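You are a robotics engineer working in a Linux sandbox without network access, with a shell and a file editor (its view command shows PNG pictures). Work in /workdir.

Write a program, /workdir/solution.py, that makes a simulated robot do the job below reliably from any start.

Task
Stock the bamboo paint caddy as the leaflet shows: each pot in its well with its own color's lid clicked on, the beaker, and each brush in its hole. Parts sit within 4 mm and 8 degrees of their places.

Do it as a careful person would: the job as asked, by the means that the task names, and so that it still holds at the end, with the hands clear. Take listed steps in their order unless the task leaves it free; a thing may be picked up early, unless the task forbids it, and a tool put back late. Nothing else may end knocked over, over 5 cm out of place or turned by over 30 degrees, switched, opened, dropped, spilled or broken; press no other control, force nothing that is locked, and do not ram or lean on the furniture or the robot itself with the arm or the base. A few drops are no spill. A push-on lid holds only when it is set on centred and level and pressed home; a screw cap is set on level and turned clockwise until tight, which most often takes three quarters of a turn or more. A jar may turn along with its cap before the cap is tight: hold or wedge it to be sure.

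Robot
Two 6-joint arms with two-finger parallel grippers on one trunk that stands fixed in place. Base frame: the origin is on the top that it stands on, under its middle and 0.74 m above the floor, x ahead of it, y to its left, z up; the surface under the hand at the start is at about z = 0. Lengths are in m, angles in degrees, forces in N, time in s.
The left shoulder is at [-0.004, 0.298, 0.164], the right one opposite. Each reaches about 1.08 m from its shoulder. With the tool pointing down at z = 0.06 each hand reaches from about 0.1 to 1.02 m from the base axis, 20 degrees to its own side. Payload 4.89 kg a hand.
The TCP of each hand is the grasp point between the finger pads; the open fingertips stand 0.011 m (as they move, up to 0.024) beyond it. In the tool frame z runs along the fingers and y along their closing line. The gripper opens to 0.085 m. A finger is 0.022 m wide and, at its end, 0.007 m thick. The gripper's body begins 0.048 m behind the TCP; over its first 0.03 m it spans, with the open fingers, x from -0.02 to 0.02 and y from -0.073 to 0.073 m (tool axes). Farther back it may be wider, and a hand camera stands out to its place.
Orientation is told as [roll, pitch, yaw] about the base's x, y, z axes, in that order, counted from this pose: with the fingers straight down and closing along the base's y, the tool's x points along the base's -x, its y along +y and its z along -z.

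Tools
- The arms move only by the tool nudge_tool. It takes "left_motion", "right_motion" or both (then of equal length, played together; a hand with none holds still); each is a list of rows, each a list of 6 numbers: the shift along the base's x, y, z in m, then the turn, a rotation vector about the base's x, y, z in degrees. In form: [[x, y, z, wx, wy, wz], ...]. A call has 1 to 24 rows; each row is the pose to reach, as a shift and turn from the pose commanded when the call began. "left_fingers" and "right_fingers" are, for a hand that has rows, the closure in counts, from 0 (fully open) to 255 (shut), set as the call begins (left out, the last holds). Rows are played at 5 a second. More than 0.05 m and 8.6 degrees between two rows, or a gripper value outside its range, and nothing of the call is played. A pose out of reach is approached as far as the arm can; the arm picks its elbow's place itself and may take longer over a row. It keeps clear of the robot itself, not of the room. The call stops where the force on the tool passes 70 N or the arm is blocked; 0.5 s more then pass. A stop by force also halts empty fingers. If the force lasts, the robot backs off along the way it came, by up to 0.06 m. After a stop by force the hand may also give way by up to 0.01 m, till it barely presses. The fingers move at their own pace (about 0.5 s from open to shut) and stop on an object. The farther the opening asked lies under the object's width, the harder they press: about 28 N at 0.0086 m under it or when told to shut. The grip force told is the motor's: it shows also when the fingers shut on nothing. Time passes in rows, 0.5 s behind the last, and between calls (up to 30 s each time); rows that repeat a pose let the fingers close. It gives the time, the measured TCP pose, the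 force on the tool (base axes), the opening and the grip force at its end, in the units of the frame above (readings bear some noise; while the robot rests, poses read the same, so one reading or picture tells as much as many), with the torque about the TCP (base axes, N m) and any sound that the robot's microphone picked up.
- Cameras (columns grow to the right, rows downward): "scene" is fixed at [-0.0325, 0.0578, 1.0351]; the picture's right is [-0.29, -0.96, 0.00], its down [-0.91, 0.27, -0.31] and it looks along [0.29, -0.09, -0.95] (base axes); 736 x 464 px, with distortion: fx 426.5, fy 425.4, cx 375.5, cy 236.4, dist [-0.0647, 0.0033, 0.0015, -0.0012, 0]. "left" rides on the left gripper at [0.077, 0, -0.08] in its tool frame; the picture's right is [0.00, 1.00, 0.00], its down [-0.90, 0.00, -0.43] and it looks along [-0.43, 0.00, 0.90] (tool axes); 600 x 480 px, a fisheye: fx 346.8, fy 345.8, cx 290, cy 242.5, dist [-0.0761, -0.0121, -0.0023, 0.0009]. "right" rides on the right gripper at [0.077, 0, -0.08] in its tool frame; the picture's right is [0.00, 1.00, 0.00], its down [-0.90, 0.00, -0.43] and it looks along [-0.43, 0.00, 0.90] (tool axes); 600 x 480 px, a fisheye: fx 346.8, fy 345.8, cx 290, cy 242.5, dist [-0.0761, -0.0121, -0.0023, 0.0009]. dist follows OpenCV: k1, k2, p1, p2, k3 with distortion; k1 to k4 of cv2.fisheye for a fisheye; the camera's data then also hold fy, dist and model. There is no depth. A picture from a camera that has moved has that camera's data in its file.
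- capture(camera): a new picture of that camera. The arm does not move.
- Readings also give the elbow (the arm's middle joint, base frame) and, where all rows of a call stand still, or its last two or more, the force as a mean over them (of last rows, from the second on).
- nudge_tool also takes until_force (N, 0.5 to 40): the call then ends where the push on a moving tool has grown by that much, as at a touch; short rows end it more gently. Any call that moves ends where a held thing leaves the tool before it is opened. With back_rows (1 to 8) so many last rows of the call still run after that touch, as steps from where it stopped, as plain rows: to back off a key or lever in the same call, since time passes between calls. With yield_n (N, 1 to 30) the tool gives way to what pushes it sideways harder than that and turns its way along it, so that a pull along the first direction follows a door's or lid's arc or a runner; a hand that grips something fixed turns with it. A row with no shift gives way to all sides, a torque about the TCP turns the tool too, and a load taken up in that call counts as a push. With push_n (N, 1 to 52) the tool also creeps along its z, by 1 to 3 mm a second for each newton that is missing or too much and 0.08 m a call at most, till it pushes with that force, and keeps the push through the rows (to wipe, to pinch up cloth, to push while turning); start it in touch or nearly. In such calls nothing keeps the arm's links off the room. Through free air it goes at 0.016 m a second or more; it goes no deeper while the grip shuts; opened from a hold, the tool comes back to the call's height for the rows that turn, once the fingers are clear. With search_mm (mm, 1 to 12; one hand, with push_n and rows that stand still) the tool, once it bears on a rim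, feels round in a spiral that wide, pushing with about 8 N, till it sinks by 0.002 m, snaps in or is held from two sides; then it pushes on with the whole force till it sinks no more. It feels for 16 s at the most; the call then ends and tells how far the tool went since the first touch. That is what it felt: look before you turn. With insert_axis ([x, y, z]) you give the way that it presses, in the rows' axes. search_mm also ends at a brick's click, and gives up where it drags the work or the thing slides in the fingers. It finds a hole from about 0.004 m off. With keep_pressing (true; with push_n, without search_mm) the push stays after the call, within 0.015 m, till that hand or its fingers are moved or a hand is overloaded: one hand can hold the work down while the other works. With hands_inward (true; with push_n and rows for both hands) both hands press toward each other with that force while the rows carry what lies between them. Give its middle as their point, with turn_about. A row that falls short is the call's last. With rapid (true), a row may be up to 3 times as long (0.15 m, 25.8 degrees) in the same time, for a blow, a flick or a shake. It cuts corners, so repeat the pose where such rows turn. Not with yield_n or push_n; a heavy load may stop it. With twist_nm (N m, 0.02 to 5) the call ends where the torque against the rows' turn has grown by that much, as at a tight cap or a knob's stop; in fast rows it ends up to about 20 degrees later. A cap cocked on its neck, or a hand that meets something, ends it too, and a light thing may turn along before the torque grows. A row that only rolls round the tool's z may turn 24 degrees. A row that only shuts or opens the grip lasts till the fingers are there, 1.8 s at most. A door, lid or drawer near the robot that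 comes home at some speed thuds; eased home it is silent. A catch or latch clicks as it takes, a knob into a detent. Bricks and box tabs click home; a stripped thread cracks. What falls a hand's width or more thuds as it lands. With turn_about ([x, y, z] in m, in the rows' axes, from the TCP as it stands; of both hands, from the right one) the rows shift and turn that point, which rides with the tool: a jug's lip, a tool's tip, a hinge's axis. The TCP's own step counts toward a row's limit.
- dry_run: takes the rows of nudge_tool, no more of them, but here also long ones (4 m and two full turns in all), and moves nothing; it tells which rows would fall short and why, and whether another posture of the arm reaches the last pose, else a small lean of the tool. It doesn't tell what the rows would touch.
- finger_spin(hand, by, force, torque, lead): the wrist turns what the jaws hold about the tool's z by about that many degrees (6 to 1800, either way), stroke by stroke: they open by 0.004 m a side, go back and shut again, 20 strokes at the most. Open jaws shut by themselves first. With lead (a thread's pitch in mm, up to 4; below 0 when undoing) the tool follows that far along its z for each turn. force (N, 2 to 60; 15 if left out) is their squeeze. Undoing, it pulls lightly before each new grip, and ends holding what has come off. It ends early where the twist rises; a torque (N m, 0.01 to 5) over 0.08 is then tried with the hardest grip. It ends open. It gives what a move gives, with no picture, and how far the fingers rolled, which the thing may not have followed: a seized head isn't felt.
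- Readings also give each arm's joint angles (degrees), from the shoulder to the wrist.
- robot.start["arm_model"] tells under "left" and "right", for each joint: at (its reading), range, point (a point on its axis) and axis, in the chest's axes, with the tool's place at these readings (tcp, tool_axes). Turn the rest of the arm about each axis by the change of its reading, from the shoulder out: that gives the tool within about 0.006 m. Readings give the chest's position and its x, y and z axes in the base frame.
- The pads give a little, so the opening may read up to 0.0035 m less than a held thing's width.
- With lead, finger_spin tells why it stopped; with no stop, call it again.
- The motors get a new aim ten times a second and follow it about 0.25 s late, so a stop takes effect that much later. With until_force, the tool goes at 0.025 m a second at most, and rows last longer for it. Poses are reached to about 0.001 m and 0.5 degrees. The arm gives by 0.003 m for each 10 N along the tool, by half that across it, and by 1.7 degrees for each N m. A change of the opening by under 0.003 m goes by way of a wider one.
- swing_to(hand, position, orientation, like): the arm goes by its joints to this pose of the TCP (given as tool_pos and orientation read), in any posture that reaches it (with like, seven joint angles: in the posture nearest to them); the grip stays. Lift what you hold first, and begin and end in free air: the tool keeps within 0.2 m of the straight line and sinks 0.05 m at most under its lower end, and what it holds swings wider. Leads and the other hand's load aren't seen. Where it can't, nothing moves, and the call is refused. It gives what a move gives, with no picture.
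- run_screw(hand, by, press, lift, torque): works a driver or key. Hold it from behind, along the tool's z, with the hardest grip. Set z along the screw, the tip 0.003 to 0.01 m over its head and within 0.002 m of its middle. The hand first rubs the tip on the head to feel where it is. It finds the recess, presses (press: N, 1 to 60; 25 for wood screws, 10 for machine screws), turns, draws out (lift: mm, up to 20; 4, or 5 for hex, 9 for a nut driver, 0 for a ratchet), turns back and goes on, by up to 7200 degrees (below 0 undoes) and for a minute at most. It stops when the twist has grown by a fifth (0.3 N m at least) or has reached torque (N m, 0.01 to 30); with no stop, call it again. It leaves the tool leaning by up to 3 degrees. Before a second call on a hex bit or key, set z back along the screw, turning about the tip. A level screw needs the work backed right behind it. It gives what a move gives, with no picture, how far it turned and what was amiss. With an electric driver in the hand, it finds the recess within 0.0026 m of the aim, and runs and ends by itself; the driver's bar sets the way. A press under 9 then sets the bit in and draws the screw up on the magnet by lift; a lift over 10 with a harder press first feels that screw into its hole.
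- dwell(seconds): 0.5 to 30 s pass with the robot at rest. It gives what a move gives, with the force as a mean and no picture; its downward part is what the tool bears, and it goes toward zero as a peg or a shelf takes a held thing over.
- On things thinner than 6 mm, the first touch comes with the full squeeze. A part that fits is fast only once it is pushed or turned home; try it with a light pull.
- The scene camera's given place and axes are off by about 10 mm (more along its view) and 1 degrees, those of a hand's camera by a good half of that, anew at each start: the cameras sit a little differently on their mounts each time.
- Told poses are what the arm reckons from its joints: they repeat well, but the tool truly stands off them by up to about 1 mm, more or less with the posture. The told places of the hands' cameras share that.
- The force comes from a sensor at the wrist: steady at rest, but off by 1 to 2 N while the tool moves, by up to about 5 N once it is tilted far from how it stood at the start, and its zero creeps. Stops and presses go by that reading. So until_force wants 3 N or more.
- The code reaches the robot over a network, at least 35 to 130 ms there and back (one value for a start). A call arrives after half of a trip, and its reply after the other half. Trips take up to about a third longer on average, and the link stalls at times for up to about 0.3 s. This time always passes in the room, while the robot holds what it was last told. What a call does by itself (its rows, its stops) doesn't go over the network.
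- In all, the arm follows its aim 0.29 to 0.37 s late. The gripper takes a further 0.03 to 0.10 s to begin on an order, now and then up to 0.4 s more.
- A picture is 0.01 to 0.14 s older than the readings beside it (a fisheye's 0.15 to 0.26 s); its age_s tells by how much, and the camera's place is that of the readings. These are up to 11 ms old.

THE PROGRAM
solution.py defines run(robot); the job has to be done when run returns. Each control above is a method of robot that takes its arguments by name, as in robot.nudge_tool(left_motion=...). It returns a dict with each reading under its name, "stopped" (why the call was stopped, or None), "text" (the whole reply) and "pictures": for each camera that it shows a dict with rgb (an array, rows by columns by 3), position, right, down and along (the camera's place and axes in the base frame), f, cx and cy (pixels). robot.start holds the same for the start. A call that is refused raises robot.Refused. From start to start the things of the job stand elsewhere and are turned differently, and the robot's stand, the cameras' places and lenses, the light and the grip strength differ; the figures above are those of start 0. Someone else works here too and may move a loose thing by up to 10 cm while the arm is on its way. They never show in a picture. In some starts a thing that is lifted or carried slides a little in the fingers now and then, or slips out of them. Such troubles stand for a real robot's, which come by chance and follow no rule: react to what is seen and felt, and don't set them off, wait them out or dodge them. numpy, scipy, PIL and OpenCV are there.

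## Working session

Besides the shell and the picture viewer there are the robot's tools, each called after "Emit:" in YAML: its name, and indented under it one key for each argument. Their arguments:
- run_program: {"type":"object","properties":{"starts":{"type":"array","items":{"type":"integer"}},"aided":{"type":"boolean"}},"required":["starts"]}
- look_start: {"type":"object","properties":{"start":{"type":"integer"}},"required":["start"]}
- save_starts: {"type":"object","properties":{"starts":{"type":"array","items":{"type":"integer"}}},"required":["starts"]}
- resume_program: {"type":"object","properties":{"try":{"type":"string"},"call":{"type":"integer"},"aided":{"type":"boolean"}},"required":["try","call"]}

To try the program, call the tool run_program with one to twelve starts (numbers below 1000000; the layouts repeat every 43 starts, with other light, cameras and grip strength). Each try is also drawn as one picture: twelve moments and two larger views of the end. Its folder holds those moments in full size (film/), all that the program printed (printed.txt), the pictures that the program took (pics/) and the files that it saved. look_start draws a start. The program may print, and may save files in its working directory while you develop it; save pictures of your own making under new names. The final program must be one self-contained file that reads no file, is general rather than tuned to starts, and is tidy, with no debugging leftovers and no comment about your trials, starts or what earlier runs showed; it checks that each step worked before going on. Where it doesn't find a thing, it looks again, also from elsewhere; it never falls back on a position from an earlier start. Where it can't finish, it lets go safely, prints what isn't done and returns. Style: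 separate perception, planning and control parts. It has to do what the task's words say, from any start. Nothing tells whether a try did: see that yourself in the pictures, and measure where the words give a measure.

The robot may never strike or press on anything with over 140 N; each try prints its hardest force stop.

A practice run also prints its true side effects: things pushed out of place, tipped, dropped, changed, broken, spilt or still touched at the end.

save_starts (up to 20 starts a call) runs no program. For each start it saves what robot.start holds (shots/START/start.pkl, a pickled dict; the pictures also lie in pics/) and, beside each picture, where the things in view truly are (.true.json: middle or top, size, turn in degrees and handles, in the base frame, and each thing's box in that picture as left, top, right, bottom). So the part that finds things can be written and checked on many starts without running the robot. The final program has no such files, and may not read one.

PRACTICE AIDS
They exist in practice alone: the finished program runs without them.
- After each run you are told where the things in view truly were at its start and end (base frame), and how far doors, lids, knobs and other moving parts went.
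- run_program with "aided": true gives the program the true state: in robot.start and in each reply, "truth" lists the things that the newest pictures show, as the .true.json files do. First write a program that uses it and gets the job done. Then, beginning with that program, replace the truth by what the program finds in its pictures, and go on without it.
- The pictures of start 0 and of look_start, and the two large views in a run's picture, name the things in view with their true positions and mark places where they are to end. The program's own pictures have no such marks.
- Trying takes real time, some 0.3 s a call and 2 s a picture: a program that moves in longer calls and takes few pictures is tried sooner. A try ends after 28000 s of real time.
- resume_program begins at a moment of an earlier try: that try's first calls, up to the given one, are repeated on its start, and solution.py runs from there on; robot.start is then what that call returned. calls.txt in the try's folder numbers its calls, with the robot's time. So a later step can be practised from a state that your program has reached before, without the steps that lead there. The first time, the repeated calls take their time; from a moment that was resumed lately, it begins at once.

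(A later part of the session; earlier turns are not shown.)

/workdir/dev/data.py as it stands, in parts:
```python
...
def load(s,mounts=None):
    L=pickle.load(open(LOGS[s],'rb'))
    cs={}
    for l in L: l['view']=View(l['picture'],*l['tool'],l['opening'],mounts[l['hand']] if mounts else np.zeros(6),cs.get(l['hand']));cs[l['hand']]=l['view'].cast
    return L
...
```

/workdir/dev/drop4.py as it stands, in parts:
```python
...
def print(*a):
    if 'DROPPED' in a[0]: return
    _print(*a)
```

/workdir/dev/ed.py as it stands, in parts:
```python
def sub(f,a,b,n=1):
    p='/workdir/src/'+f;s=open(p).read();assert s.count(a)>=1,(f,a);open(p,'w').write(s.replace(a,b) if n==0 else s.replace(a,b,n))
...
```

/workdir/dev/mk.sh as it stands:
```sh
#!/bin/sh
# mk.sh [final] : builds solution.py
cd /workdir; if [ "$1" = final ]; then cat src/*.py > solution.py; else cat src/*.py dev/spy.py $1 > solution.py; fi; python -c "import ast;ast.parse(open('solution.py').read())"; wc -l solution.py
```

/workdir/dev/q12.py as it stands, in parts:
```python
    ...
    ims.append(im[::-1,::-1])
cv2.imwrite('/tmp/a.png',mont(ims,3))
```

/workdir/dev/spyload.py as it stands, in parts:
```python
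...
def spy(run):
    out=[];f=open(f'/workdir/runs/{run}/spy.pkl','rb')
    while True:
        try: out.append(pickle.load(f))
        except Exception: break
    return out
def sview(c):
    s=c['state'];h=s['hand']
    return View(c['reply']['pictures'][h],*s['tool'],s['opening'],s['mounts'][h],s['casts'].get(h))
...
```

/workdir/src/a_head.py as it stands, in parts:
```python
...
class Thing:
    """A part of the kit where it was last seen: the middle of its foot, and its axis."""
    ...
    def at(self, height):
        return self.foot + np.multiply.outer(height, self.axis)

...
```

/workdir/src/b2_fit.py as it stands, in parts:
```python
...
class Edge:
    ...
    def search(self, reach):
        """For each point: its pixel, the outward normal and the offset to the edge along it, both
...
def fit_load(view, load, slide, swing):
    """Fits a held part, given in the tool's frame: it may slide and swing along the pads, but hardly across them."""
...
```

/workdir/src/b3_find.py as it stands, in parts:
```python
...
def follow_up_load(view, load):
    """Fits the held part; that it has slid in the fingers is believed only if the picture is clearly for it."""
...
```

```bash
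cd /workdir; for s in 247 252 254; do echo == $s; grep -B16 -A26 "PRINT .* brush: it does not show" runs/029_start$s/spy.txt | cut -c1-170 | grep -v dry_run; done
```

```text
== 247
370 564.7 r 20 [0.4108, -0.0825, 0.2152] [-0.2, -0.3, 70.0] F [-0.3, -0.2, 0.4] w 0.0137 24.5
371 capture stock advance seat
   # load ('brush', 'red') moved [ 0.2  0.3 -0.2] [-0.1 -0.1] tilt -0.1 sup 0.93
   # caddy [ 281.6 -141.3    5.5]
372 566.7 r 6 [0.411, -0.083, 0.159] [-0.2, 0.3, 70.0] F [-0.3, 0.3, 0.3] w 0.0137 24.2
373 567.6 r 1 [0.4111, -0.0829, 0.1547] [-0.2, 0.3, 70.0] F [-0.4, 0.2, 0.0] w 0.0137 24.6
374 568.4 r 1 [0.4103, -0.0816, 0.1507] [-0.2, 0.3, 70.0] F [-0.6, -0.1, 0.6] w 0.0137 23.9
375 569.3 r 1 [0.4113, -0.0822, 0.1464] [-0.1, 0.3, 70.0] F [-0.3, 0.0, 0.1] w 0.0137 24.8
376 570.2 r 1 [0.4113, -0.0821, 0.1431] [-0.2, 0.3, 70.0] F [-0.8, 0.3, 0.1] w 0.0137 24.4
377 573.7 r 16 [0.4111, -0.0821, 0.1196] [-0.2, 0.3, 70.0] F [-0.7, 0.2, 0.7] w 0.0137 24.4 stopped in row 14 (right hand): the force on the tool changed by as much as wa
   # touch ('brush', 'red') short -0.2 off [ 0.3 -0.1]
378 575.1 r 2 [0.4111, -0.0821, 0.1196] [-0.2, 0.3, 70.0] F [-0.5, 0.2, 0.3] w 0.0283 0.0
379 577.0 r 6 [0.4111, -0.0816, 0.1947] [0.3, 0.2, 70.0] F [-0.5, -0.1, 0.1] w 0.0283 0.1
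380 capture g stock advance
   # fit confirm ('brush', 'red') [410.1 -89.9   8. ] [-0.5 -7.2 -0. ] [ 0.2 -0. ] sup 0.60 view 1.00
   # PRINT red brush: it does not show in its place
381 578.6 r 4 [0.411, -0.0815, 0.1946] [-0.2, 0.2, 70.0] F [-0.5, -0.3, -0.3] w 0.0283 0.1
383 581.1 r 8 [0.3906, -0.1026, 0.2643] [-0.2, 0.1, 43.9] F [-0.2, 0.6, -0.1] w 0.0852 0.0
384 capture relocate sweep look_at
   # fit confirm ('brush', 'red') [410.3 -88.8   8. ] [-0.4 -6.1 -0. ] [ 0.1 -0.1] sup 0.40 view 1.00
386 585.8 r 14 [0.4209, -0.0737, 0.2082] [0.1, 0.1, -26.4] F [-0.3, -0.3, 0.7] w 0.0852 0.0
387 capture relocate look_round look_at
389 589.5 r 14 [0.4208, -0.0785, 0.2075] [0.3, 0.1, 43.1] F [-0.4, 0.8, 0.2] w 0.0852 0.1
390 capture relocate look_round look_at
392 593.2 r 14 [0.4265, -0.0803, 0.2072] [-0.1, -0.2, 113.2] F [-0.8, 0.4, 0.0] w 0.0852 0.0
393 capture relocate look_round look_at
   # RELOCATE ('brush', 'red') (array([411.5, -88.1,  82.8]), 5, False) None
395 596.6 r 9 [0.4127, -0.0901, 0.195] [-0.1, -0.2, 80.2] F [-0.5, 0.3, 0.1] w 0.0329 0.1
396 capture advance fetch close_in
   # fit confirm ('brush', 'red') [411.2 -82.2   8. ] [-0.1 -0.  -0. ] [ 0.2 -4.6] sup 0.97 view 1.00
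397 598.6 r 6 [0.4111, -0.0903, 0.1479] [0.0, 0.2, 79.8] F [-0.3, -0.2, 0.6] w 0.0329 0.0
398 capture advance fetch close_in
   # fit close_in ('brush', 'red') [411.1 -81.7   8. ] [-0.1  0.5 -0. ] [ 0.2 -4.7] sup 1.00 view 1.00
399 600.5 r 6 [0.4113, -0.0903, 0.1196] [0.0, 0.2, 79.8] F [-0.5, 0.4, 0.6] w 0.0329 0.1
400 602.6 r 2 [0.4109, -0.0902, 0.1197] [0.2, 0.3, 79.8] F [-0.3, 0.3, 0.6] w 0.0137 24.9
401 604.5 r 6 [0.4115, -0.0907, 0.1946] [0.0, 0.1, 79.8] F [-0.2, 0.0, -0.3] w 0.0137 24.2
== 252
421 646.6 r 6 [0.3916, -0.4534, 0.1076] [0.0, 0.1, -20.0] F [-0.4, 0.4, -0.8] w 0.0299 0.1
422 647.9 r 2 [0.3916, -0.4534, 0.1076] [0.0, 0.1, -20.0] F [-0.1, -0.1, -0.9] w 0.0116 26.4
423 649.9 r 6 [0.3914, -0.4535, 0.1831] [0.0, 0.1, -20.0] F [-0.6, 0.1, -1.1] w 0.0116 27.5
425 654.5 r 19 [0.2916, 0.074, 0.2043] [-0.1, 0.1, 30.0] F [-0.1, 0.1, -1.0] w 0.0116 26.9
426 capture stock advance seat
   # load ('brush', 'green') moved [ 0.4 -0.   0.2] [-0.2  0. ] tilt -0.1 sup 1.00
   # caddy [304.2 -59.3  95.8]
427 656.5 r 6 [0.2907, 0.0743, 0.1489] [0.1, -0.2, 30.0] F [-0.2, 0.3, -0.5] w 0.0116 26.9
428 657.9 r 3 [0.2908, 0.0746, 0.1333] [0.1, -0.2, 30.0] F [-0.2, 0.4, -0.8] w 0.0116 27.1
429 661.2 r 16 [0.291, 0.0747, 0.1103] [0.1, -0.2, 30.0] F [-0.7, 0.8, 0.5] w 0.0116 26.9 stopped in row 14 (right hand): the force on the tool changed by as much as was 
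   # touch ('brush', 'green') short 0.5 off [0.2 0.7]
430 662.5 r 2 [0.291, 0.0747, 0.1103] [0.1, -0.2, 30.0] F [-0.9, 0.8, 0.0] w 0.0264 0.1
431 664.5 r 6 [0.2908, 0.0744, 0.1852] [0.1, -0.2, 30.0] F [0.0, 0.2, -1.0] w 0.0264 0.1
432 capture g stock advance
   # fit confirm ('brush', 'green') [287.4  70.    8. ] [-3.1 -4.1 -0. ] [ 0. -0.] sup 0.22 view 1.00
   # PRINT green brush: it does not show in its place
433 666.1 r 4 [0.2908, 0.0744, 0.1852] [0.1, -0.2, 30.0] F [-0.1, 0.2, -1.1] w 0.0264 0.1
435 668.7 r 9 [0.2789, 0.0482, 0.2641] [-0.1, 0.0, 64.9] F [-0.4, 1.0, -0.7] w 0.0847 0.0
436 capture relocate sweep look_at
   # fit confirm ('brush', 'green') [288.9  72.1   8. ] [-1.6 -1.9 -0. ] [-0.  0.] sup 0.33 view 1.00
438 671.4 r 6 [0.3069, 0.1082, 0.2643] [0.0, 0.1, 64.9] F [-0.1, 0.2, -0.7] w 0.0847 0.1
439 capture relocate sweep look_at
   # fit confirm ('brush', 'green') [290.6  74.    8. ] [0. 0. 0.] [0. 0.] sup 0.00 view 0.00
441 675.3 r 12 [0.1212, -0.1025, 0.2644] [0.2, 0.1, 79.2] F [0.2, 0.3, -0.4] w 0.0847 0.1
442 capture relocate sweep look_at
   # fit confirm ('brush', 'green') [291.5  73.9   8. ] [ 0.9 -0.1  0. ] [ 0. -0.] sup 1.00 view 0.28
444 680.2 r 16 [0.501, 0.1193, 0.2643] [0.0, -0.1, 50.8] F [-0.5, 0.7, -0.8] w 0.0847 0.0
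445 capture relocate sweep look_at
   # fit confirm ('brush', 'green') [286.7  69.7   8. ] [-3.9 -4.4 -0. ] [-0. -0.] sup 0.57 view 0.40
447 686.2 r 20 [0.479, -0.4679, 0.3799] [-0.3, 0.0, -25.0] F [-0.3, 0.9, -0.9] w 0.0847 0.1
449 690.0 l 15 [0.4119, 0.5143, 0.2078] [0.1, -0.2, -55.6] F [-0.4, -0.4, 0.8] w 0.0853 0.0
450 capture relocate look_round look_at
452 693.7 l 14 [0.4102, 0.509, 0.208] [0.0, 0.0, 14.0] F [0.0, 0.4, 0.0] w 0.0853 0.2
453 capture relocate look_round look_at
== 254
392 601.6 r 2 [0.3534, -0.4517, 0.1179] [0.0, 0.2, -30.3] F [1.0, 0.9, 0.5] w 0.0135 23.9
393 603.5 r 6 [0.3539, -0.452, 0.1928] [-0.1, 0.3, -30.3] F [0.9, 0.4, 0.0] w 0.0135 24.5
395 606.8 r 12 [0.4743, -0.1743, 0.2144] [0.3, -0.1, 0.3] F [0.5, 0.3, 0.4] w 0.0135 24.4
396 capture stock advance seat
   # load ('brush', 'red') moved [ 0.1  0.2 -0. ] [-0.1  0.1] tilt 0.1 sup 0.91
   # caddy [395.2 -58.2 285.2]
397 608.9 r 6 [0.4755, -0.1759, 0.1593] [-0.1, 0.3, -0.2] F [0.5, 0.3, 0.3] w 0.0135 24.5
398 609.8 r 1 [0.475, -0.1757, 0.1544] [-0.1, 0.3, -0.2] F [1.1, 0.3, 0.7] w 0.0135 24.9
399 611.0 r 2 [0.4753, -0.1757, 0.1433] [-0.1, 0.3, -0.2] F [0.7, 0.2, 0.0] w 0.0135 24.7
400 614.5 r 16 [0.4751, -0.1755, 0.1201] [-0.1, 0.3, -0.2] F [0.2, 0.1, 1.2] w 0.0135 24.6 stopped in row 14 (right hand): the force on the tool changed by as much as was
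   # touch ('brush', 'red') short 0.2 off [ 0.  -0.1]
401 615.8 r 2 [0.4751, -0.1755, 0.1201] [-0.1, 0.3, -0.2] F [0.3, 0.3, 0.8] w 0.0283 0.1
402 617.7 r 6 [0.4749, -0.1757, 0.1948] [-0.1, 0.3, -0.2] F [0.0, 0.7, -0.9] w 0.0283 0.0
403 capture g stock advance
   # fit confirm ('brush', 'red') [ 469.6 -177.     8. ] [-5.1 -1.6 -0. ] [ 0.  -0.1] sup 0.34 view 1.00
   # PRINT red brush: it does not show in its place
404 619.4 r 4 [0.4749, -0.1757, 0.1947] [-0.1, 0.3, -0.2] F [0.2, 0.7, -0.8] w 0.0283 0.2
406 622.1 r 9 [0.4509, -0.19, 0.2641] [0.6, 0.0, 30.5] F [0.2, 0.7, 0.1] w 0.0853 0.0
407 capture relocate sweep look_at
   # fit confirm ('brush', 'red') [ 468.7 -177.6    8. ] [-6.1 -2.2 -0. ] [-0.1  0.1] sup 0.48 view 1.00
409 627.0 r 14 [0.4654, -0.1737, 0.263] [-0.6, 0.2, -39.1] F [0.5, -0.2, 0.4] w 0.0853 0.1
410 capture relocate look_round look_at
412 630.8 r 14 [0.4651, -0.1791, 0.263] [0.4, -0.1, 30.5] F [0.3, 0.2, -0.1] w 0.0853 0.0
413 capture relocate look_round look_at
415 634.5 r 14 [0.4701, -0.1814, 0.2628] [0.0, -0.1, 100.7] F [0.2, 0.7, -0.2] w 0.0853 0.1
416 capture relocate look_round look_at
   # RELOCATE ('brush', 'red') (array([ 468.5, -177.4,   82.9]), 5, True) None
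418 639.8 r 16 [0.4662, -0.1783, 0.1948] [0.1, 0.1, 13.8] F [-0.2, 0.3, 0.4] w 0.0325 0.1
419 643.7 r 16 [0.4662, -0.178, 0.1202] [0.1, 0.1, 13.8] F [0.2, 0.7, 0.3] w 0.0325 0.1
420 645.1 r 2 [0.4661, -0.178, 0.1201] [0.1, 0.1, 13.8] F [0.1, 0.6, 0.4] w 0.0135 24.5
421 647.0 r 6 [0.4656, -0.1783, 0.195] [-0.3, 0.1, 13.8] F [0.2, 0.4, -0.5] w 0.0135 24.1
423 648.7 r 4 [0.4845, -0.1736, 0.2147] [0.1, 5.2, 10.0] F [0.4, 0.4, 0.0] w 0.0135 23.9
424 capture stock advance seat
   # load ('brush', 'red') moved [0.4 0.4 0.1] [-0.1  0. ] tilt 5.1 sup 0.99
   # caddy [395.  -58.2 285.3]
425 650.3 r 4 [0.4753, -0.1752, 0.1959] [0.1, 5.2, 10.0] F [0.1, 0.5, 0.4] w 0.0135 24.1
```

```bash
cd /workdir; cat src/b3_find.py
```

```text
TABLE_LOW, TABLE_HIGH = np.array([-0.12, -0.88]), np.array([0.80, 0.56])


def table_grid(step, around=None, within=None):
    """A grid of points on the whole table, or on the part of it around a place."""
    low, high = (TABLE_LOW, TABLE_HIGH) if around is None else (around[:2] - within, around[:2] + within)
    x, y = np.mgrid[low[0]:high[0]:step, low[1]:high[1]:step]
    return np.stack([x, y, 0 * x], -1)


def stencil_grid(step, within):
    count = int(within / step)
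    x, y = np.mgrid[-count:count + 1, -count:count + 1] * step
    return np.stack([x, y, 0 * x], -1)


def correlate(image, stencil):
    return cv2.filter2D(image.astype(np.float32), -1, stencil.astype(np.float32), borderType=cv2.BORDER_CONSTANT)


def peaks(scores, size, least, most):
    """Indices of the highest local maxima."""
    found = np.argwhere((scores == maximum_filter(scores, size)) & (scores > least))
    return [tuple(index) for index in found[np.argsort(-scores[tuple(found.T)])[:most]]]


def mosaic(views, points, measure):
    """The mean of a measure of the colour at these points, over the views that see them."""
    seen = np.array([view.sees(points) for view in views])
    return (seen * [measure(view.colours(points)) for view in views]).sum(0) / np.maximum(seen.sum(0), 1)


def woodiness(rgb):
    return np.clip(colourfulness(rgb, WOOD_HUE) / (rgb.max(-1) + 10), 0, 0.42)


def spot_caddy(views, around=None):
    """The frame of the bamboo-coloured rectangle, roughly, and maybe turned by half a turn."""
    step = 0.004
    grid = table_grid(step, around, 0.32)
    wood = mosaic(views, grid + CADDY_TOP * UP, woodiness)
    best = []
    for yaw in range(0, 180, 3):
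        beyond = (abs(into_frame([0, 0, yaw], stencil_grid(step, 0.2))[..., :2]) - CADDY_HALF).max(-1)
        scores = correlate(wood, np.clip(-beyond / step, -1, 1) * (beyond < 0.02))
        index = np.unravel_index(scores.argmax(), scores.shape)
        best.append((scores[index], *grid[index][:2], yaw))
    return np.array(max(best)[1:])


def calibrate(views, around):
    """Finds the empty caddy and the camera's mount from views of one camera; None if they do not agree."""
    alone = []
    for view in views:
        rough = spot_caddy([view], around)
        fits = [fit_mount([view], rough + [0, 0, flip], np.zeros(6), 0.012) for flip in (0, 180)]
        best = max(fits, key=lambda fit: fit.support)
        if best.support > 0.6 and best.in_view > 0.6:
            alone.append((view, *best.value))
    if len(alone) < 3:
        return None
    marks = np.array([[x, y, CADDY_TOP] for x, y, _ in SEATS.values()])

    def misses(numbers):
        gaps = [view.mounted(numbers[3:]).project(from_frame(numbers[:3], marks))
                - view.mounted(mount).project(from_frame(caddy, marks)) for view, caddy, mount in alone]
        return np.r_[np.ravel(gaps), numbers[3:] / MOUNT_SPREAD]

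    numbers = least_squares(misses, np.r_[alone[0][1], np.zeros(6)], x_scale="jac").x
    return fit_mount([view for view, _, _ in alone], numbers[:3], numbers[3:], 0.002)


def ring_votes(view, grid, height, radius):
    """For each grid point, how well the edges in the picture follow a level ring above it."""
    step = grid[1, 0, 0] - grid[0, 0, 0]
    points = grid + height * UP
    shade = np.log(view.colours(points) + 30)
    rise = cv2.Scharr(shade, -1, 0, 1, scale=1 / 32) + 1j * cv2.Scharr(shade, -1, 1, 0, scale=1 / 32)
    lines = gaussian_filter((rise ** 2).mean(-1), 0.7) * view.sees(points)
    lines /= abs(lines) + 0.0006
    offsets = stencil_grid(step, radius + 2 * step) @ [1, 1j, 0]
    ring = np.exp(-((abs(offsets) - radius) / step) ** 2 + 2j * np.angle(offsets))
    return (correlate(lines.real, ring.real) + correlate(lines.imag, ring.imag)) / abs(ring).sum()


def handle_votes(view, grid, brush):
    """For each grid point, how well a narrow streak of the brush's colour stands over it."""
    step = grid[1, 0, 0] - grid[0, 0, 0]
    disc = (np.linalg.norm(stencil_grid(step, 0.012), axis=-1) < 0.012).astype(np.uint8)
    likeness = np.minimum(colourfulness(view.rgb, hue_of(brush.name)) / (view.rgb.max(-1) + 20) / 0.3, 1) * view.free

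    def streak(height):
        return cv2.morphologyEx(lookup(likeness, view.project(grid + brush.at(height))), cv2.MORPH_TOPHAT, disc)

    length = brush.shape.height - BRUSH_HEAD
    return np.mean([streak(height) for height in np.linspace(0.026, length - 0.012, 5)], 0) - 0.3 * streak(length + 0.004)


def top_colour(view, thing):
    """The name of the colour of a pot's paint, of a lid or of the beaker; None if it is none of the kit's."""
    height = POT_PAINT[1][0] if thing.kind == "pot" else thing.shape.height
    rgb = view.colours(np.vstack([circle(thing.at(height), thing.axis, radius, 16)[0] for radius in (0.004, 0.008, 0.012, 0.015)]))
    saturation = chroma(rgb) / (rgb.max(-1) + 25)
    clear = saturation[np.argsort(abs(saturation))[len(rgb) // 3:]].mean()
    if abs(clear) < 0.19:
        return "white" if thing.kind == "beaker" else "black"
    off, name = min((abs(wrap(hue - np.angle(clear, deg=True))), name) for name, hue in PAINT_HUES.items())
    return name if off < 20 and thing.kind != "beaker" else None


def looks_right(view, thing):
    """Tells pots, lids and wells apart: a pot's rim is paler than what is round it, and a lid is plain."""
    def paleness(radius):
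        return np.log(view.colours(circle(thing.at(thing.shape.height), thing.axis, radius, 32)[0]).min(-1) + 40)

    if thing.kind == "pot":
        return np.percentile(paleness(POT_RIM[1]) - paleness(POT_RIM[1] + 0.005), 35) > 0.02
    if thing.kind == "lid":
        return np.ptp(np.percentile([paleness(radius) for radius in (0.005, 0.010, 0.015, 0.021)], [10, 90])) < 0.55
    return True


def sightings(view, sought, around=None, within=0.14):
    """Fits of all the upright parts like the sought one, with their feet at its height, that show in a view."""
    grid = table_grid(0.002, around, within)
    model = Thing(sought.kind, sought.colour, sought.foot[2] * UP)
    if sought.kind == "brush":
        votes = handle_votes(view, grid, model)
    else:
        height, radius = {"pot": (0.034, 0.0205), "lid": (0.004, 0.0252), "beaker": BEAKER_RIM}[sought.kind]
        votes = ring_votes(view, grid, sought.foot[2] + height, radius)
    found = []
    for index in peaks(votes, 11, 0.35, 24 if sought.kind in ("pot", "lid") else 6):
        thing = replace(model, foot=grid[index] + model.foot)
        if thing.kind != "brush":
            thing = replace(thing, colour=top_colour(view, thing) if unit(view.eye - thing.foot)[2] > 0.62 else None)
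        if thing.colour is not None:
            found.append(fit_thing([view], thing, 0.003))
    return [fit for fit in found if fit.support > 0.7 and fit.in_view > 0.75 and looks_right(view, fit.value)]


def stock_sightings(view, names, leaflet):
    """Sightings of parts like these as they stand in stock, other than in the leaflet's pictures."""
    models = {(kind, colour if kind == "brush" else None) for kind, colour in names}
    models = [Thing(*name, Thing(*name, UP).shape.stock_z * UP) for name in models]
    return [fit for model in models for fit in sightings(view, model) if not on_leaflet(fit.value.foot, leaflet)]


def on_leaflet(place, leaflet):
    behind, across, _ = into_frame(leaflet, place)
    return behind > 0 and abs(across) < LEAFLET_WIDTH / 2


def sheet_points(leaflet, across, up):
    """Points on the leaflet's leaning sheet; its frame lies in the middle of the lower edge."""
    across, up = np.broadcast_arrays(across, up)
    lean = np.radians(LEAFLET_LEAN)
    return from_frame(leaflet, np.stack([up * np.sin(lean), across, up * np.cos(lean)], -1))


def find_leaflet(views):
    """Finds the leaflet by its pale lower edge and by the caddy's brown picture above that; None if it is not there."""
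    step, half = 0.004, LEAFLET_WIDTH / 2
    grid = table_grid(step)
    picture = sheet_points(np.zeros(3), *LEAFLET_PICTURE)
    pale = mosaic(views, grid, lambda rgb: rgb.min(-1) / 200)
    rise = np.minimum(np.roll(pale, -2, axis=0) - np.roll(pale, 2, axis=0), 0.2) * (np.roll(pale, 2, axis=0) > 0)
    wood = mosaic(views, grid + picture[2] * UP, woodiness)
    guesses = []
    for yaw in range(-21, 22, 3):
        x, y, _ = np.moveaxis(into_frame([0, 0, yaw], stencil_grid(step, 0.24)), -1, 0)
        edge = (abs(x) < step) & (abs(y) < half)
        panel = (abs(x - picture[0]) < 0.015) & (abs(y - picture[1]) < 0.072)
        scores = np.maximum(correlate(rise, edge / edge.sum()), 0) * correlate(wood, panel / panel.sum())
        guesses += [(scores[index], *grid[index][:2], yaw) for index in peaks(scores, 21, 0, 2)]

    def outline(leaflet):
        across, up = np.linspace(-0.2, 0.2, 30), np.linspace(0.01, 0.15, 15)
        lines = [sheet_points(leaflet, *line) for line in ((across, 0), (half, up), (-half, up[::-1]))]
        return [Edge(view, line, unit(np.gradient(line, axis=0)), whitening) for line in lines for view in views]

    for _, *guess in sorted(guesses, reverse=True)[:3]:
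        fit = fit_edges(lambda change: guess + change, outline, (0.02, 0.02, 4.0), 0.015)
        if fit.support > 0.3 and fit.in_view > 0.1:
            return fit.value
    return None


def find_clutter(views, world):
    """Places that no view shows as the plain grey table, other than under the caddy and the parts."""
    grid = table_grid(0.01)
    plain = mosaic(views, grid, lambda rgb: np.linalg.norm(tint(rgb), axis=-1) < 0.11)
    places = grid[plain < 0.3]
    gaps = [apart(places, thing.foot) - thing.shape.radius for thing in world.things.values() if thing.shape.stock_z == 0]
    beyond_caddy = (abs(into_frame(world.caddy, places)[:, :2]) - CADDY_HALF).max(1)
    return places[np.min(gaps + [beyond_caddy], 0) > 0.025]


def agreed(fits):
    """The parts that the sightings agree on best, by name, no two of them at one place."""
    def weight(thing):
        return sum(fit.support - 0.6 for fit in fits if fit.value.name == thing.name and apart(fit.value.foot, thing.foot) < 0.015)

    things = {}
    for fit in sorted(fits, key=lambda fit: weight(fit.value) + fit.support, reverse=True):
        thing = fit.value
        if weight(thing) > 0.25 and all(apart(thing.foot, known.foot) > 0.032 for known in things.values()):
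            things.setdefault(thing.name, thing)
    return things


def confirm(view, thing, reach=0.005):
    """The part as it shows near where it is expected; None if it is not there."""
    fit = fit_thing([view], thing, reach)
    if fit.support > 0.55 and fit.in_view > 0.5 and (thing.kind == "brush" or top_colour(view, fit.value) == thing.colour):
        return fit.value
    return None


def follow_up(view, thing):
    """The part where it is expected, or else where it has been pushed to; None if the view does not show it."""
    found = confirm(view, thing)
    if found is None:
        fits = [fit for fit in sightings(view, thing, thing.foot) if fit.value.name == thing.name]
        found = best_of(fits).value if fits else None
    return found


def follow_up_load(view, load):
    """Fits the held part; that it has slid in the fingers is believed only if the picture is clearly for it."""
    best = fit_load(view, load, 0.0005, 0.4)
    for slide, swing in ((0.003, 4.0), (0.008, 12.0)):
        if best.support < 0.9:
            fit = fit_load(view, load, slide, swing)
            best = fit if fit.support > best.support + 0.1 else best
    return best


def between_pads(load):
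    """A part, given in the tool's frame, as the closing pads centre and align it."""
    along_pads = np.array([1.0, 0.0, 1.0])
    axis = unit(load.axis * along_pads)
    return Thing(*load.name, load.at(load.shape.grip_height) * along_pads - load.shape.grip_height * axis, axis)


def with_foot_at(load, position, axes, height):
    """The held part, moved along the camera's line of sight till its foot is at a height that was felt."""
    sight = load.foot - CAMERA_PLACE
    return replace(load, foot=load.foot + sight * (height - in_base(load, position, axes).foot[2]) / (axes @ sight)[2])


def follow_up_caddy(view, caddy, hiding):
    """The caddy where it is expected, or else where it has been pushed to; None if the view does not show it."""
    fit = fit_caddy(view, caddy, hiding, 0.004)
    if fit.support > 0.6 and fit.in_view > 0.1:
        return fit.value
    rough = spot_caddy([view], caddy)
    rough[2] = caddy[2] + wrap(2 * (rough[2] - caddy[2])) / 2
    fit = fit_caddy(view, rough, [replace(thing, foot=from_frame(rough, into_frame(caddy, thing.foot))) for thing in hiding], 0.012)
    return fit.value if fit.support > 0.6 and fit.in_view > 0.5 else None
```

```bash
cd /workdir; cat dev/spyload.py; cat src/b2_fit.py; cat dev/ed.py
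```

```text
from data import *
def spy(run):
    out=[];f=open(f'/workdir/runs/{run}/spy.pkl','rb')
    while True:
        try: out.append(pickle.load(f))
        except Exception: break
    return out
def sview(c):
    s=c['state'];h=s['hand']
    return View(c['reply']['pictures'][h],*s['tool'],s['opening'],s['mounts'][h],s['casts'].get(h))
def sworld(c):
    s=c['state'];return World({(t[0],t[1]):Thing(*t) for t in s['things']},s['caddy'],s['leaflet'],set(s['seated']))
def sheld(c):
    s=c['state'];return in_base(Thing(*s['load']),*s['tool'])
def struth(c,name):
    T=c['reply'].get('truth') or []
    if isinstance(T,dict): T=T.get('things',T)
    if isinstance(T,dict): return T.get(name)
    for t in T:
        if t['name']==name: return t
PROFILE_STEP = 0.25


def slope(profiles):
    """Change per pixel along profiles that run outward across an edge."""
    return gaussian_filter1d(profiles, 0.7 / PROFILE_STEP, axis=1, order=1, mode="nearest") / PROFILE_STEP


def brightening(rgb):
    return slope(rgb[..., 0])


def whitening(rgb):
    return slope(rgb.min(-1))


def wood_ending(rgb):
    return slope(rgb[..., 2] - rgb[..., 0])


def any_change(rgb):
    change = slope(rgb)
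    return np.linalg.norm(change - 0.4 * change.mean(-1, keepdims=True), axis=-1)


def bright_line(rgb):
    return -2 * slope(slope(rgb.mean(-1)))


def colour_ending(hue):
    """A cue for the end of this hue, which the end of wood does not give."""
    off = wrap(hue - WOOD_HUE)
    way = np.exp(-1j * np.radians(WOOD_HUE + np.sign(off) * max(abs(off), 80)))

    def cue(rgb):
        strength = (chroma(rgb) * way).real
        just_inside = np.roll(strength, int(3.5 / PROFILE_STEP), axis=1)
        return slope(-strength) * (just_inside > 0)

    return cue


def chroma(rgb):
    """Colours as complex numbers: the angle is the hue, and white glare adds nothing."""
    return rgb @ np.exp(2j * np.pi * np.arange(3) / 3).astype(np.complex64)


def colourfulness(rgb, hue):
    turned = chroma(rgb) * np.complex64(np.exp(-1j * np.radians(hue)))
    return np.maximum(turned.real - 1.5 * abs(turned.imag), 0)


@dataclass(frozen=True)
class Edge:
    """A line that is to show in a view; seen from there, its outer side is right of its direction."""
    view: View
    points: np.ndarray
    directions: np.ndarray
    cue: callable
    shown: object = True

    def search(self, reach):
        """For each point: its pixel, the outward normal and the offset to the edge along it, both
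        counted in tolerances, whether the point is in view, and whether an edge was found."""
        view = self.view
        pixels = view.project(self.points)
        normals = unit(view.project(self.points + 1e-4 * self.directions) - pixels)[:, ::-1] * [-1, 1]
        scale = view.focal[0] / np.linalg.norm(self.points.mean(0) - view.eye)
        tolerance = max(0.9, 0.0005 * scale)
        width = max(2.2 * tolerance, reach * scale)
        count = int(width / PROFILE_STEP) + 14
        steps = PROFILE_STEP * np.arange(-count, count + 1)
        rgb = lookup(view.rgb, pixels[:, None] + steps[:, None] * normals[:, None])
        response = self.cue(rgb / (rgb.mean((1, 2), keepdims=True) + 20))
        response *= (response == maximum_filter(response, (1, 5))) & (abs(steps) <= width)
        offsets = steps[(response * np.exp(-0.5 * (steps / width) ** 2)).argmax(1)]
        seen = view.sees(self.points) & self.shown
        clear = lookup(view.free, pixels + offsets[:, None] * normals, cv2.INTER_NEAREST) > 0
        return pixels, normals / tolerance, offsets / tolerance, seen, seen & clear & (response.max(1) > 0.018)


@dataclass(frozen=True)
class Fit:
    """A fitted model; support is the share of its lines in view that truly show there."""
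    value: object
    support: float
    in_view: float


def best_of(fits):
    return max(fits, key=lambda fit: fit.support)


def fit_edges(model, outline, spread, reach):
    """Varies the numbers of model(numbers), each about zero with its spread, till its outline lies on the edges."""
    spread = np.asarray(spread, float)
    numbers = np.zeros(len(spread))
    for width in reach * np.array([1.0, 0.7, 0.3, 0.0]):
        edges = outline(model(numbers * spread))
        pixels, normals, offsets, seen, found = map(np.concatenate, zip(*(edge.search(width) for edge in edges)))
        if found.sum() < 6:
            return Fit(model(numbers * spread), 0.0, 0.0)
        effects = []
        for nudge in 0.01 * np.eye(len(spread)):
            moved = [edge.view.project(edge.points) for edge in outline(model((numbers + nudge) * spread))]
            effects.append(((np.vstack(moved) - pixels) * normals).sum(1) / 0.01)
        effects, misses = np.transpose(effects), offsets
        for scale in np.geomspace(max(0.8, np.percentile(abs(offsets[found]), 90)), 0.8, 12):
            weighted = effects.T * found / (1 + (misses / scale) ** 2) ** 2
            step = np.linalg.solve(weighted @ effects + np.eye(len(spread)), weighted @ offsets - numbers)
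            misses = offsets - effects @ step
        numbers = numbers + step
    shares = np.concatenate([np.ones(len(edge.points)) * edge.shown / len(edge.points) for edge in edges])
    return Fit(model(numbers * spread), shares @ (found & (abs(misses) < 1)) / (shares @ seen), shares @ seen / shares.sum())


def caddy_outline(caddy, view):
    """The rims of the wells and holes, and the caddy's border against the table."""
    rings = [circle(from_frame(caddy, [x, y, CADDY_TOP]), UP, radius, 32 if radius > 0.01 else 12)
             for x, y, radius in SEATS.values()]
    points, outward = map(np.vstack, zip(*rings))
    corners = from_frame(caddy, [[*(CADDY_HALF * signs), CADDY_TOP] for signs in ((1, -1), (1, 1), (-1, 1), (-1, -1))])
    sides = np.roll(corners, -1, axis=0) - corners
    border = (corners + np.linspace(0.04, 0.96, 24)[:, None, None] * sides).reshape(-1, 3)
    directions = np.tile(unit(sides), (24, 1))
    border[((view.eye - border) * np.cross(directions, UP)).sum(1) > 0, 2] = 0.0
    return [Edge(view, points, np.cross(UP, outward), brightening), Edge(view, border, directions, wood_ending)]


def fit_caddy(view, caddy, hiding=(), reach=0.008):
    covered = view.covered_by(hiding)

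    def outline(frame):
        return [replace(edge, shown=~view.sees(edge.points, covered)) for edge in caddy_outline(frame, view)]

    return fit_edges(lambda change: caddy + change, outline, (0.01, 0.01, 4.0), reach)


MOUNT_SPREAD = (0.005, 0.005, 0.005, 0.6, 0.6, 0.6)


def fit_mount(views, caddy, mount, reach):
    """The caddy's frame and the camera's mount that agree best with these views of one camera."""
    def outline(value):
        return [edge for view in views for edge in caddy_outline(value[0], view.mounted(value[1]))]

    return fit_edges(lambda change: (caddy + change[:3], mount + change[3:]), outline, (0.02, 0.02, 4.0) + MOUNT_SPREAD, reach)


def ring_edge(view, thing, rings, cue, pick=np.argmax):
    """In each direction the outermost of these rings (height, radius), or the innermost with argmin."""
    _, outward = circle(thing.foot, thing.axis, 0.0, 40)
    heights, radii = np.transpose(rings)
    eye = view.eye - thing.foot
    shown = pick((radii - (outward @ eye)[:, None]) / (eye @ thing.axis - heights), axis=1)
    return Edge(view, thing.at(heights[shown]) + radii[shown, None] * outward, np.cross(thing.axis, outward), cue)


def facing(view, thing):
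    """Directions across a thing's axis: toward the camera, and to the camera's right."""
    aside = unit(np.cross(thing.axis, view.eye - thing.foot))
    return np.cross(aside, thing.axis), aside


def flank_edge(view, thing, profile, heights, cue):
    """Both flanks, at these heights, of a turned shape whose profile is given as (height, radius)."""
    toward, aside = facing(view, thing)
    radii, above = (np.interp(heights + rise, *np.transpose(profile))[:, None] for rise in (0.0, 0.001))
    flare = (above - radii) / 0.001
    eye = view.eye - thing.at(heights)
    cosine = np.clip((radii + flare * (eye @ thing.axis)[:, None]) / (eye @ toward)[:, None], -1, 1)
    outward = [cosine * toward + side * np.sqrt(1 - cosine ** 2) * aside for side in (-1, 1)]
    return Edge(view, np.vstack([thing.at(heights) + radii * way for way in outward]),
                np.vstack([side * (thing.axis + flare * way) for side, way in zip((-1, 1), outward)]), cue)


def arc_edge(view, thing, height, radius, cue, sense=1):
    """The arc of a ring that faces the camera; its outer side is below it, or above it with sense -1."""
    toward, aside = facing(view, thing)
    angles = np.radians(np.linspace(-55, 55, 11))[:, None]
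    outward = np.cos(angles) * toward + np.sin(angles) * aside
    return Edge(view, thing.at(height) + radius * outward, sense * np.cross(thing.axis, outward), cue)


def thing_outline(thing, view, sunk):
    """The lines of a part that show well; a sunk one has its foot hidden in a well or hole."""
    aslant = unit(view.eye - thing.at(thing.shape.height)) @ thing.axis < np.cos(np.radians(15))
    if thing.kind == "lid":
        return [ring_edge(view, thing, LID_SIDE, any_change)]
    if thing.kind == "pot":
        top = [ring_edge(view, thing, POT_PAINT, whitening, np.argmin), ring_edge(view, thing, [POT_RIM], bright_line)]
        side = [arc_edge(view, thing, *POT_FOOT, any_change)]
    elif thing.kind == "beaker":
        top = [ring_edge(view, thing, [BEAKER_RIM], bright_line)]
        side = [arc_edge(view, thing, *BEAKER_WALL[0], any_change),
                flank_edge(view, thing, BEAKER_WALL, np.linspace(0.018, 0.055, 10), any_change)]
    else:
        cue, length = colour_ending(hue_of(thing.name)), thing.shape.height - BRUSH_HEAD
        profile = BRUSH_HANDLE + [(length, 0.0054)]
        top = []
        side = [arc_edge(view, thing, *profile[0], cue), arc_edge(view, thing, *profile[-1], cue, -1),
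                flank_edge(view, thing, profile, np.linspace(0.028 if sunk else 0.006, length - 0.012, 16), cue)]
    return top + [replace(edge, shown=aslant) for edge in side[sunk:]]


def fit_thing(views, thing, reach, lean=0.3):
    """Fits a standing part to its outlines; its height is known, and its axis to within lean."""
    pivot = thing.shape.grip_height

    def fit_from(shift):
        def moved(change):
            axis = turn([*change[3:], 0.0]) @ thing.axis
            return replace(thing, foot=thing.at(pivot) + shift + change[:3] - pivot * axis, axis=axis)

        return fit_edges(moved, lambda part: [edge for view in views for edge in thing_outline(part, view, True)],
                         (reach, reach, 0.0003, lean, lean), reach)

    fits = [fit_from(np.zeros(3))]
    if 0.15 < fits[0].support < 0.6:
        fits += [fit_from(reach * way) for way in level(np.arange(0.0, 360.0, 90.0))]
    return best_of(fits)


def fit_load(view, load, slide, swing):
    """Fits a held part, given in the tool's frame: it may slide and swing along the pads, but hardly across them."""
    pivot = load.shape.grip_height

    def moved(change):
        axis = turn([*change[3:], 0.0]) @ load.axis
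        return replace(load, foot=load.at(pivot) + change[:3] - pivot * axis, axis=axis)

    return fit_edges(moved, lambda part: thing_outline(in_base(part, view.position, view.axes), view, False),
                     (0.6 * slide, 0.0006, slide, 0.6, swing), 1.5 * slide)


def sub(f,a,b,n=1):
    p='/workdir/src/'+f;s=open(p).read();assert s.count(a)>=1,(f,a);open(p,'w').write(s.replace(a,b) if n==0 else s.replace(a,b,n))
def between(f,a,b,new):
    """replace from the start of a up to (not including) b"""
    p='/workdir/src/'+f;s=open(p).read();i=s.index(a);j=s.index(b,i+1) if b else len(s);open(p,'w').write(s[:i]+new+s[j:])
```

```bash
cd /workdir; sh dev/mk.sh final; cd dev; cat > t8.py <<'E'
from spyload import *
np.set_printoptions(precision=1,suppress=True)
S=spy('029_start252')
c=[c for c in S if c['n']==61][0]
v=sview(c);load=Thing(*c['state']['load'])
for sh in (0,.004,.008,.012,.016):
  for slide,swing in ((0.0005,.4),(0.003,4.),(0.008,12.)):
    f=fit_load(v,replace(load,foot=load.foot+sh*np.array([0,0,1.])),slide,swing)
    print(sh,slide,(f.value.foot-load.foot)*1e3,np.degrees(f.value.axis)[:2],round(f.support,2))
im=c['reply']['pictures'][c['state']['hand']]['rgb']
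c2=[c for c in S if c['n']==110][0]
im2=c2['reply']['pictures'][c2['state']['hand']]['rgb']
cv2.imwrite('/tmp/a.png',np.hstack([im,im2])[...,::-1])
E
OMP_NUM_THREADS=1 python t8.py; cd ..; grep -h "# load" runs/02[0-9]_*/spy.txt | awk '{print}' | python -c "
import sys,re
for l in sys.stdin:
    m=re.search(r'moved \[(.*?)\] \[(.*?)\] tilt (\S+) sup (\S+)',l)
    d=[float(x) for x in m[1].split()];a=[float(x) for x in m[2].split()]
    if max(map(abs,d))>2 or float(m[4])<0.62: print(l.strip())
"
```

```text
2135 solution.py
0 0.0005 [ 0.2 -0.3  0.2] [-0.1 -0. ] 0.32
0 0.003 [-0.2 -0.1  4.5] [-1.8  0. ] 0.54
0 0.008 [-12.3  -0.1  15.8] [16.7  0. ] 0.32
0.004 0.0005 [-0.1 -0.   4.1] [ 0.1 -0. ] 0.51
0.004 0.003 [ 1.3 -0.5  2. ] [5.6 0.2] 0.51
0.004 0.008 [-12.3  -0.   15.4] [16.9 -0. ] 0.33
0.008 0.0005 [0.  0.3 8. ] [ 0.1 -0.1] 0.26
0.008 0.003 [ 0.2  0.1 11.6] [ 0.4 -0. ] 0.88
0.008 0.008 [-10.6  -0.1  10.5] [14.6  0.1] 0.38
0.012 0.0005 [ 0.1  0.1 11.9] [ 0.2 -0.1] 0.81
0.012 0.003 [ 0.1  0.1 11.7] [ 0.6 -0. ] 0.88
0.012 0.008 [-15.8  -0.3  17.9] [19.6  0. ] 0.33
0.016 0.0005 [-0.3 -0.8 15.5] [-0.1  0. ] 0.37
0.016 0.003 [ 0.1  0.1 11.8] [ 0.5 -0. ] 0.87
0.016 0.008 [-16.   -0.2  18. ] [19.9  0.1] 0.37
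# load ('pot', 'blue') moved [ 0.2 -0.5  6.1] [0.5 0.3] tilt 0.5 sup 0.88
# load ('pot', 'orange') moved [-0.   1.1 -0.1] [ 0.  -0.6] tilt 0.1 sup 0.57
# load ('pot', 'black') moved [-0.2 -0.2  2.7] [ 0.9 -0. ] tilt 0.6 sup 0.85
# load ('lid', 'orange') moved [-0.4  0.2 -3. ] [ 1.3 -0. ] tilt 1.1 sup 1.00
# load ('lid', 'purple') moved [-0.9  0.2 -2.2] [ 1.5 -0.2] tilt 1.4 sup 0.93
# load ('pot', 'orange') moved [-0.2  0.  -0.4] [-0.1  0.3] tilt 0.1 sup 0.52
# load ('lid', 'yellow') moved [-0.7  0.2 -3.1] [1.6 0.1] tilt 1.9 sup 0.97
# load ('lid', 'purple') moved [-0.2  0.2 -4.9] [ 1.1 -0. ] tilt 11.1 sup 0.96
# load ('brush', 'red') moved [ 0.2  0.1 -2.2] [-0.3  0.1] tilt -0.6 sup 0.95
# load ('brush', 'blue') moved [ 1.  -0.2  3.5] [0.1 0.1] tilt 0.6 sup 0.96
# load ('lid', 'black') moved [-0.4 -0.4 -1.4] [-0.2 -0.3] tilt -22.7 sup 0.57
# load ('pot', 'black') moved [0.4 0.3 2.4] [-0.  -0.1] tilt -0.2 sup 0.94
# load ('pot', 'black') moved [-0.2 -0.1  4.5] [-1.9  0. ] tilt -1.8 sup 0.54
# load ('pot', 'black') moved [0.1 0.  0. ] [-0.1  0. ] tilt -2.0 sup 0.40
# load ('pot', 'black') moved [0.  0.1 0. ] [-0.1 -0.1] tilt -2.0 sup 0.47
# load ('lid', 'blue') moved [ 0.2  0.5 -2.4] [ 1.5 -0.2] tilt 1.6 sup 1.00
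# load ('beaker', 'white') moved [-0.7  2.2 -4. ] [ 1.2 -0.9] tilt 1.2 sup 0.63
```

```bash
cd /workdir/dev; python - <<'E'
from ed import *
sub('b3_find.py','''    for slide, swing in ((0.003, 4.0), (0.008, 12.0)):
        if best.support < 0.9:
            fit = fit_load(view, load, slide, swing)
''','''    for sunk, slide, swing in ((0.0, 0.003, 4.0), (0.007, 0.003, 4.0), (0.014, 0.003, 4.0), (0.0, 0.008, 12.0)):
        if best.support < 0.9:
            fit = fit_load(view, replace(load, foot=load.at(-sunk)), slide, swing)
''')
E
sh mk.sh final; cat > t9.py <<'E'
from spyload import *
import glob,sys
np.set_printoptions(precision=1,suppress=True)
def old(view,load):
    best = fit_load(view, load, 0.0005, 0.4)
    for slide, swing in ((0.003, 4.0), (0.008, 12.0)):
        if best.support < 0.9:
            fit = fit_load(view, load, slide, swing)
            best = fit if fit.support > best.support + 0.1 else best
    return best
n=0
for d in sorted(glob.glob('/workdir/runs/'+sys.argv[1])):
  try: S=spy(d.split('/')[-1])
  except Exception: continue
  for c in S:
    st=c.get('state')
    if st and st['load'] and st['where'][-1]=='seat':
      v=sview(c);load=Thing(*st['load']);a=old(v,load);b=follow_up_load(v,load);n+=1
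      if np.linalg.norm(a.value.foot-b.value.foot)>0.0008: print(d[-14:],c['n'],load.name,(a.value.foot-load.foot)*1e3,round(a.support,2),'->',(b.value.foot-load.foot)*1e3,round(b.support,2),flush=True)
print(n)
E
(OMP_NUM_THREADS=1 python t9.py '02[0-4]*' > /tmp/o1 & OMP_NUM_THREADS=1 python t9.py '02[5-9]*' >/tmp/o2; wait); cat /tmp/o1 /tmp/o2; df -h /workdir | tail -1
```

```text
2135 solution.py
ns/023_start96 71 ('pot', 'teal') [-0.2 -0.1 -0.1] 0.79 -> [-0.9 -0.   0.5] 0.9
ns/023_start98 368 ('brush', 'blue') [0.2 0.3 1.5] 0.94 -> [-0.1  0.4  2.3] 0.98
434
s/029_start252 61 ('pot', 'black') [-0.2 -0.1  4.5] 0.54 -> [ 0.2  0.  11.6] 0.88
s/029_start252 68 ('pot', 'black') [0.1 0.  0. ] 0.4 -> [0.5 0.1 7.2] 0.89
s/029_start252 72 ('pot', 'black') [0.  0.1 0. ] 0.47 -> [0.5 0.1 7.3] 0.79
s/029_start252 406 ('brush', 'blue') [ 0.3 -0.4  0.1] 0.82 -> [-0.5 -0.5  3. ] 0.93
536
/dev/vda        252G   13G   70G  15% /
```

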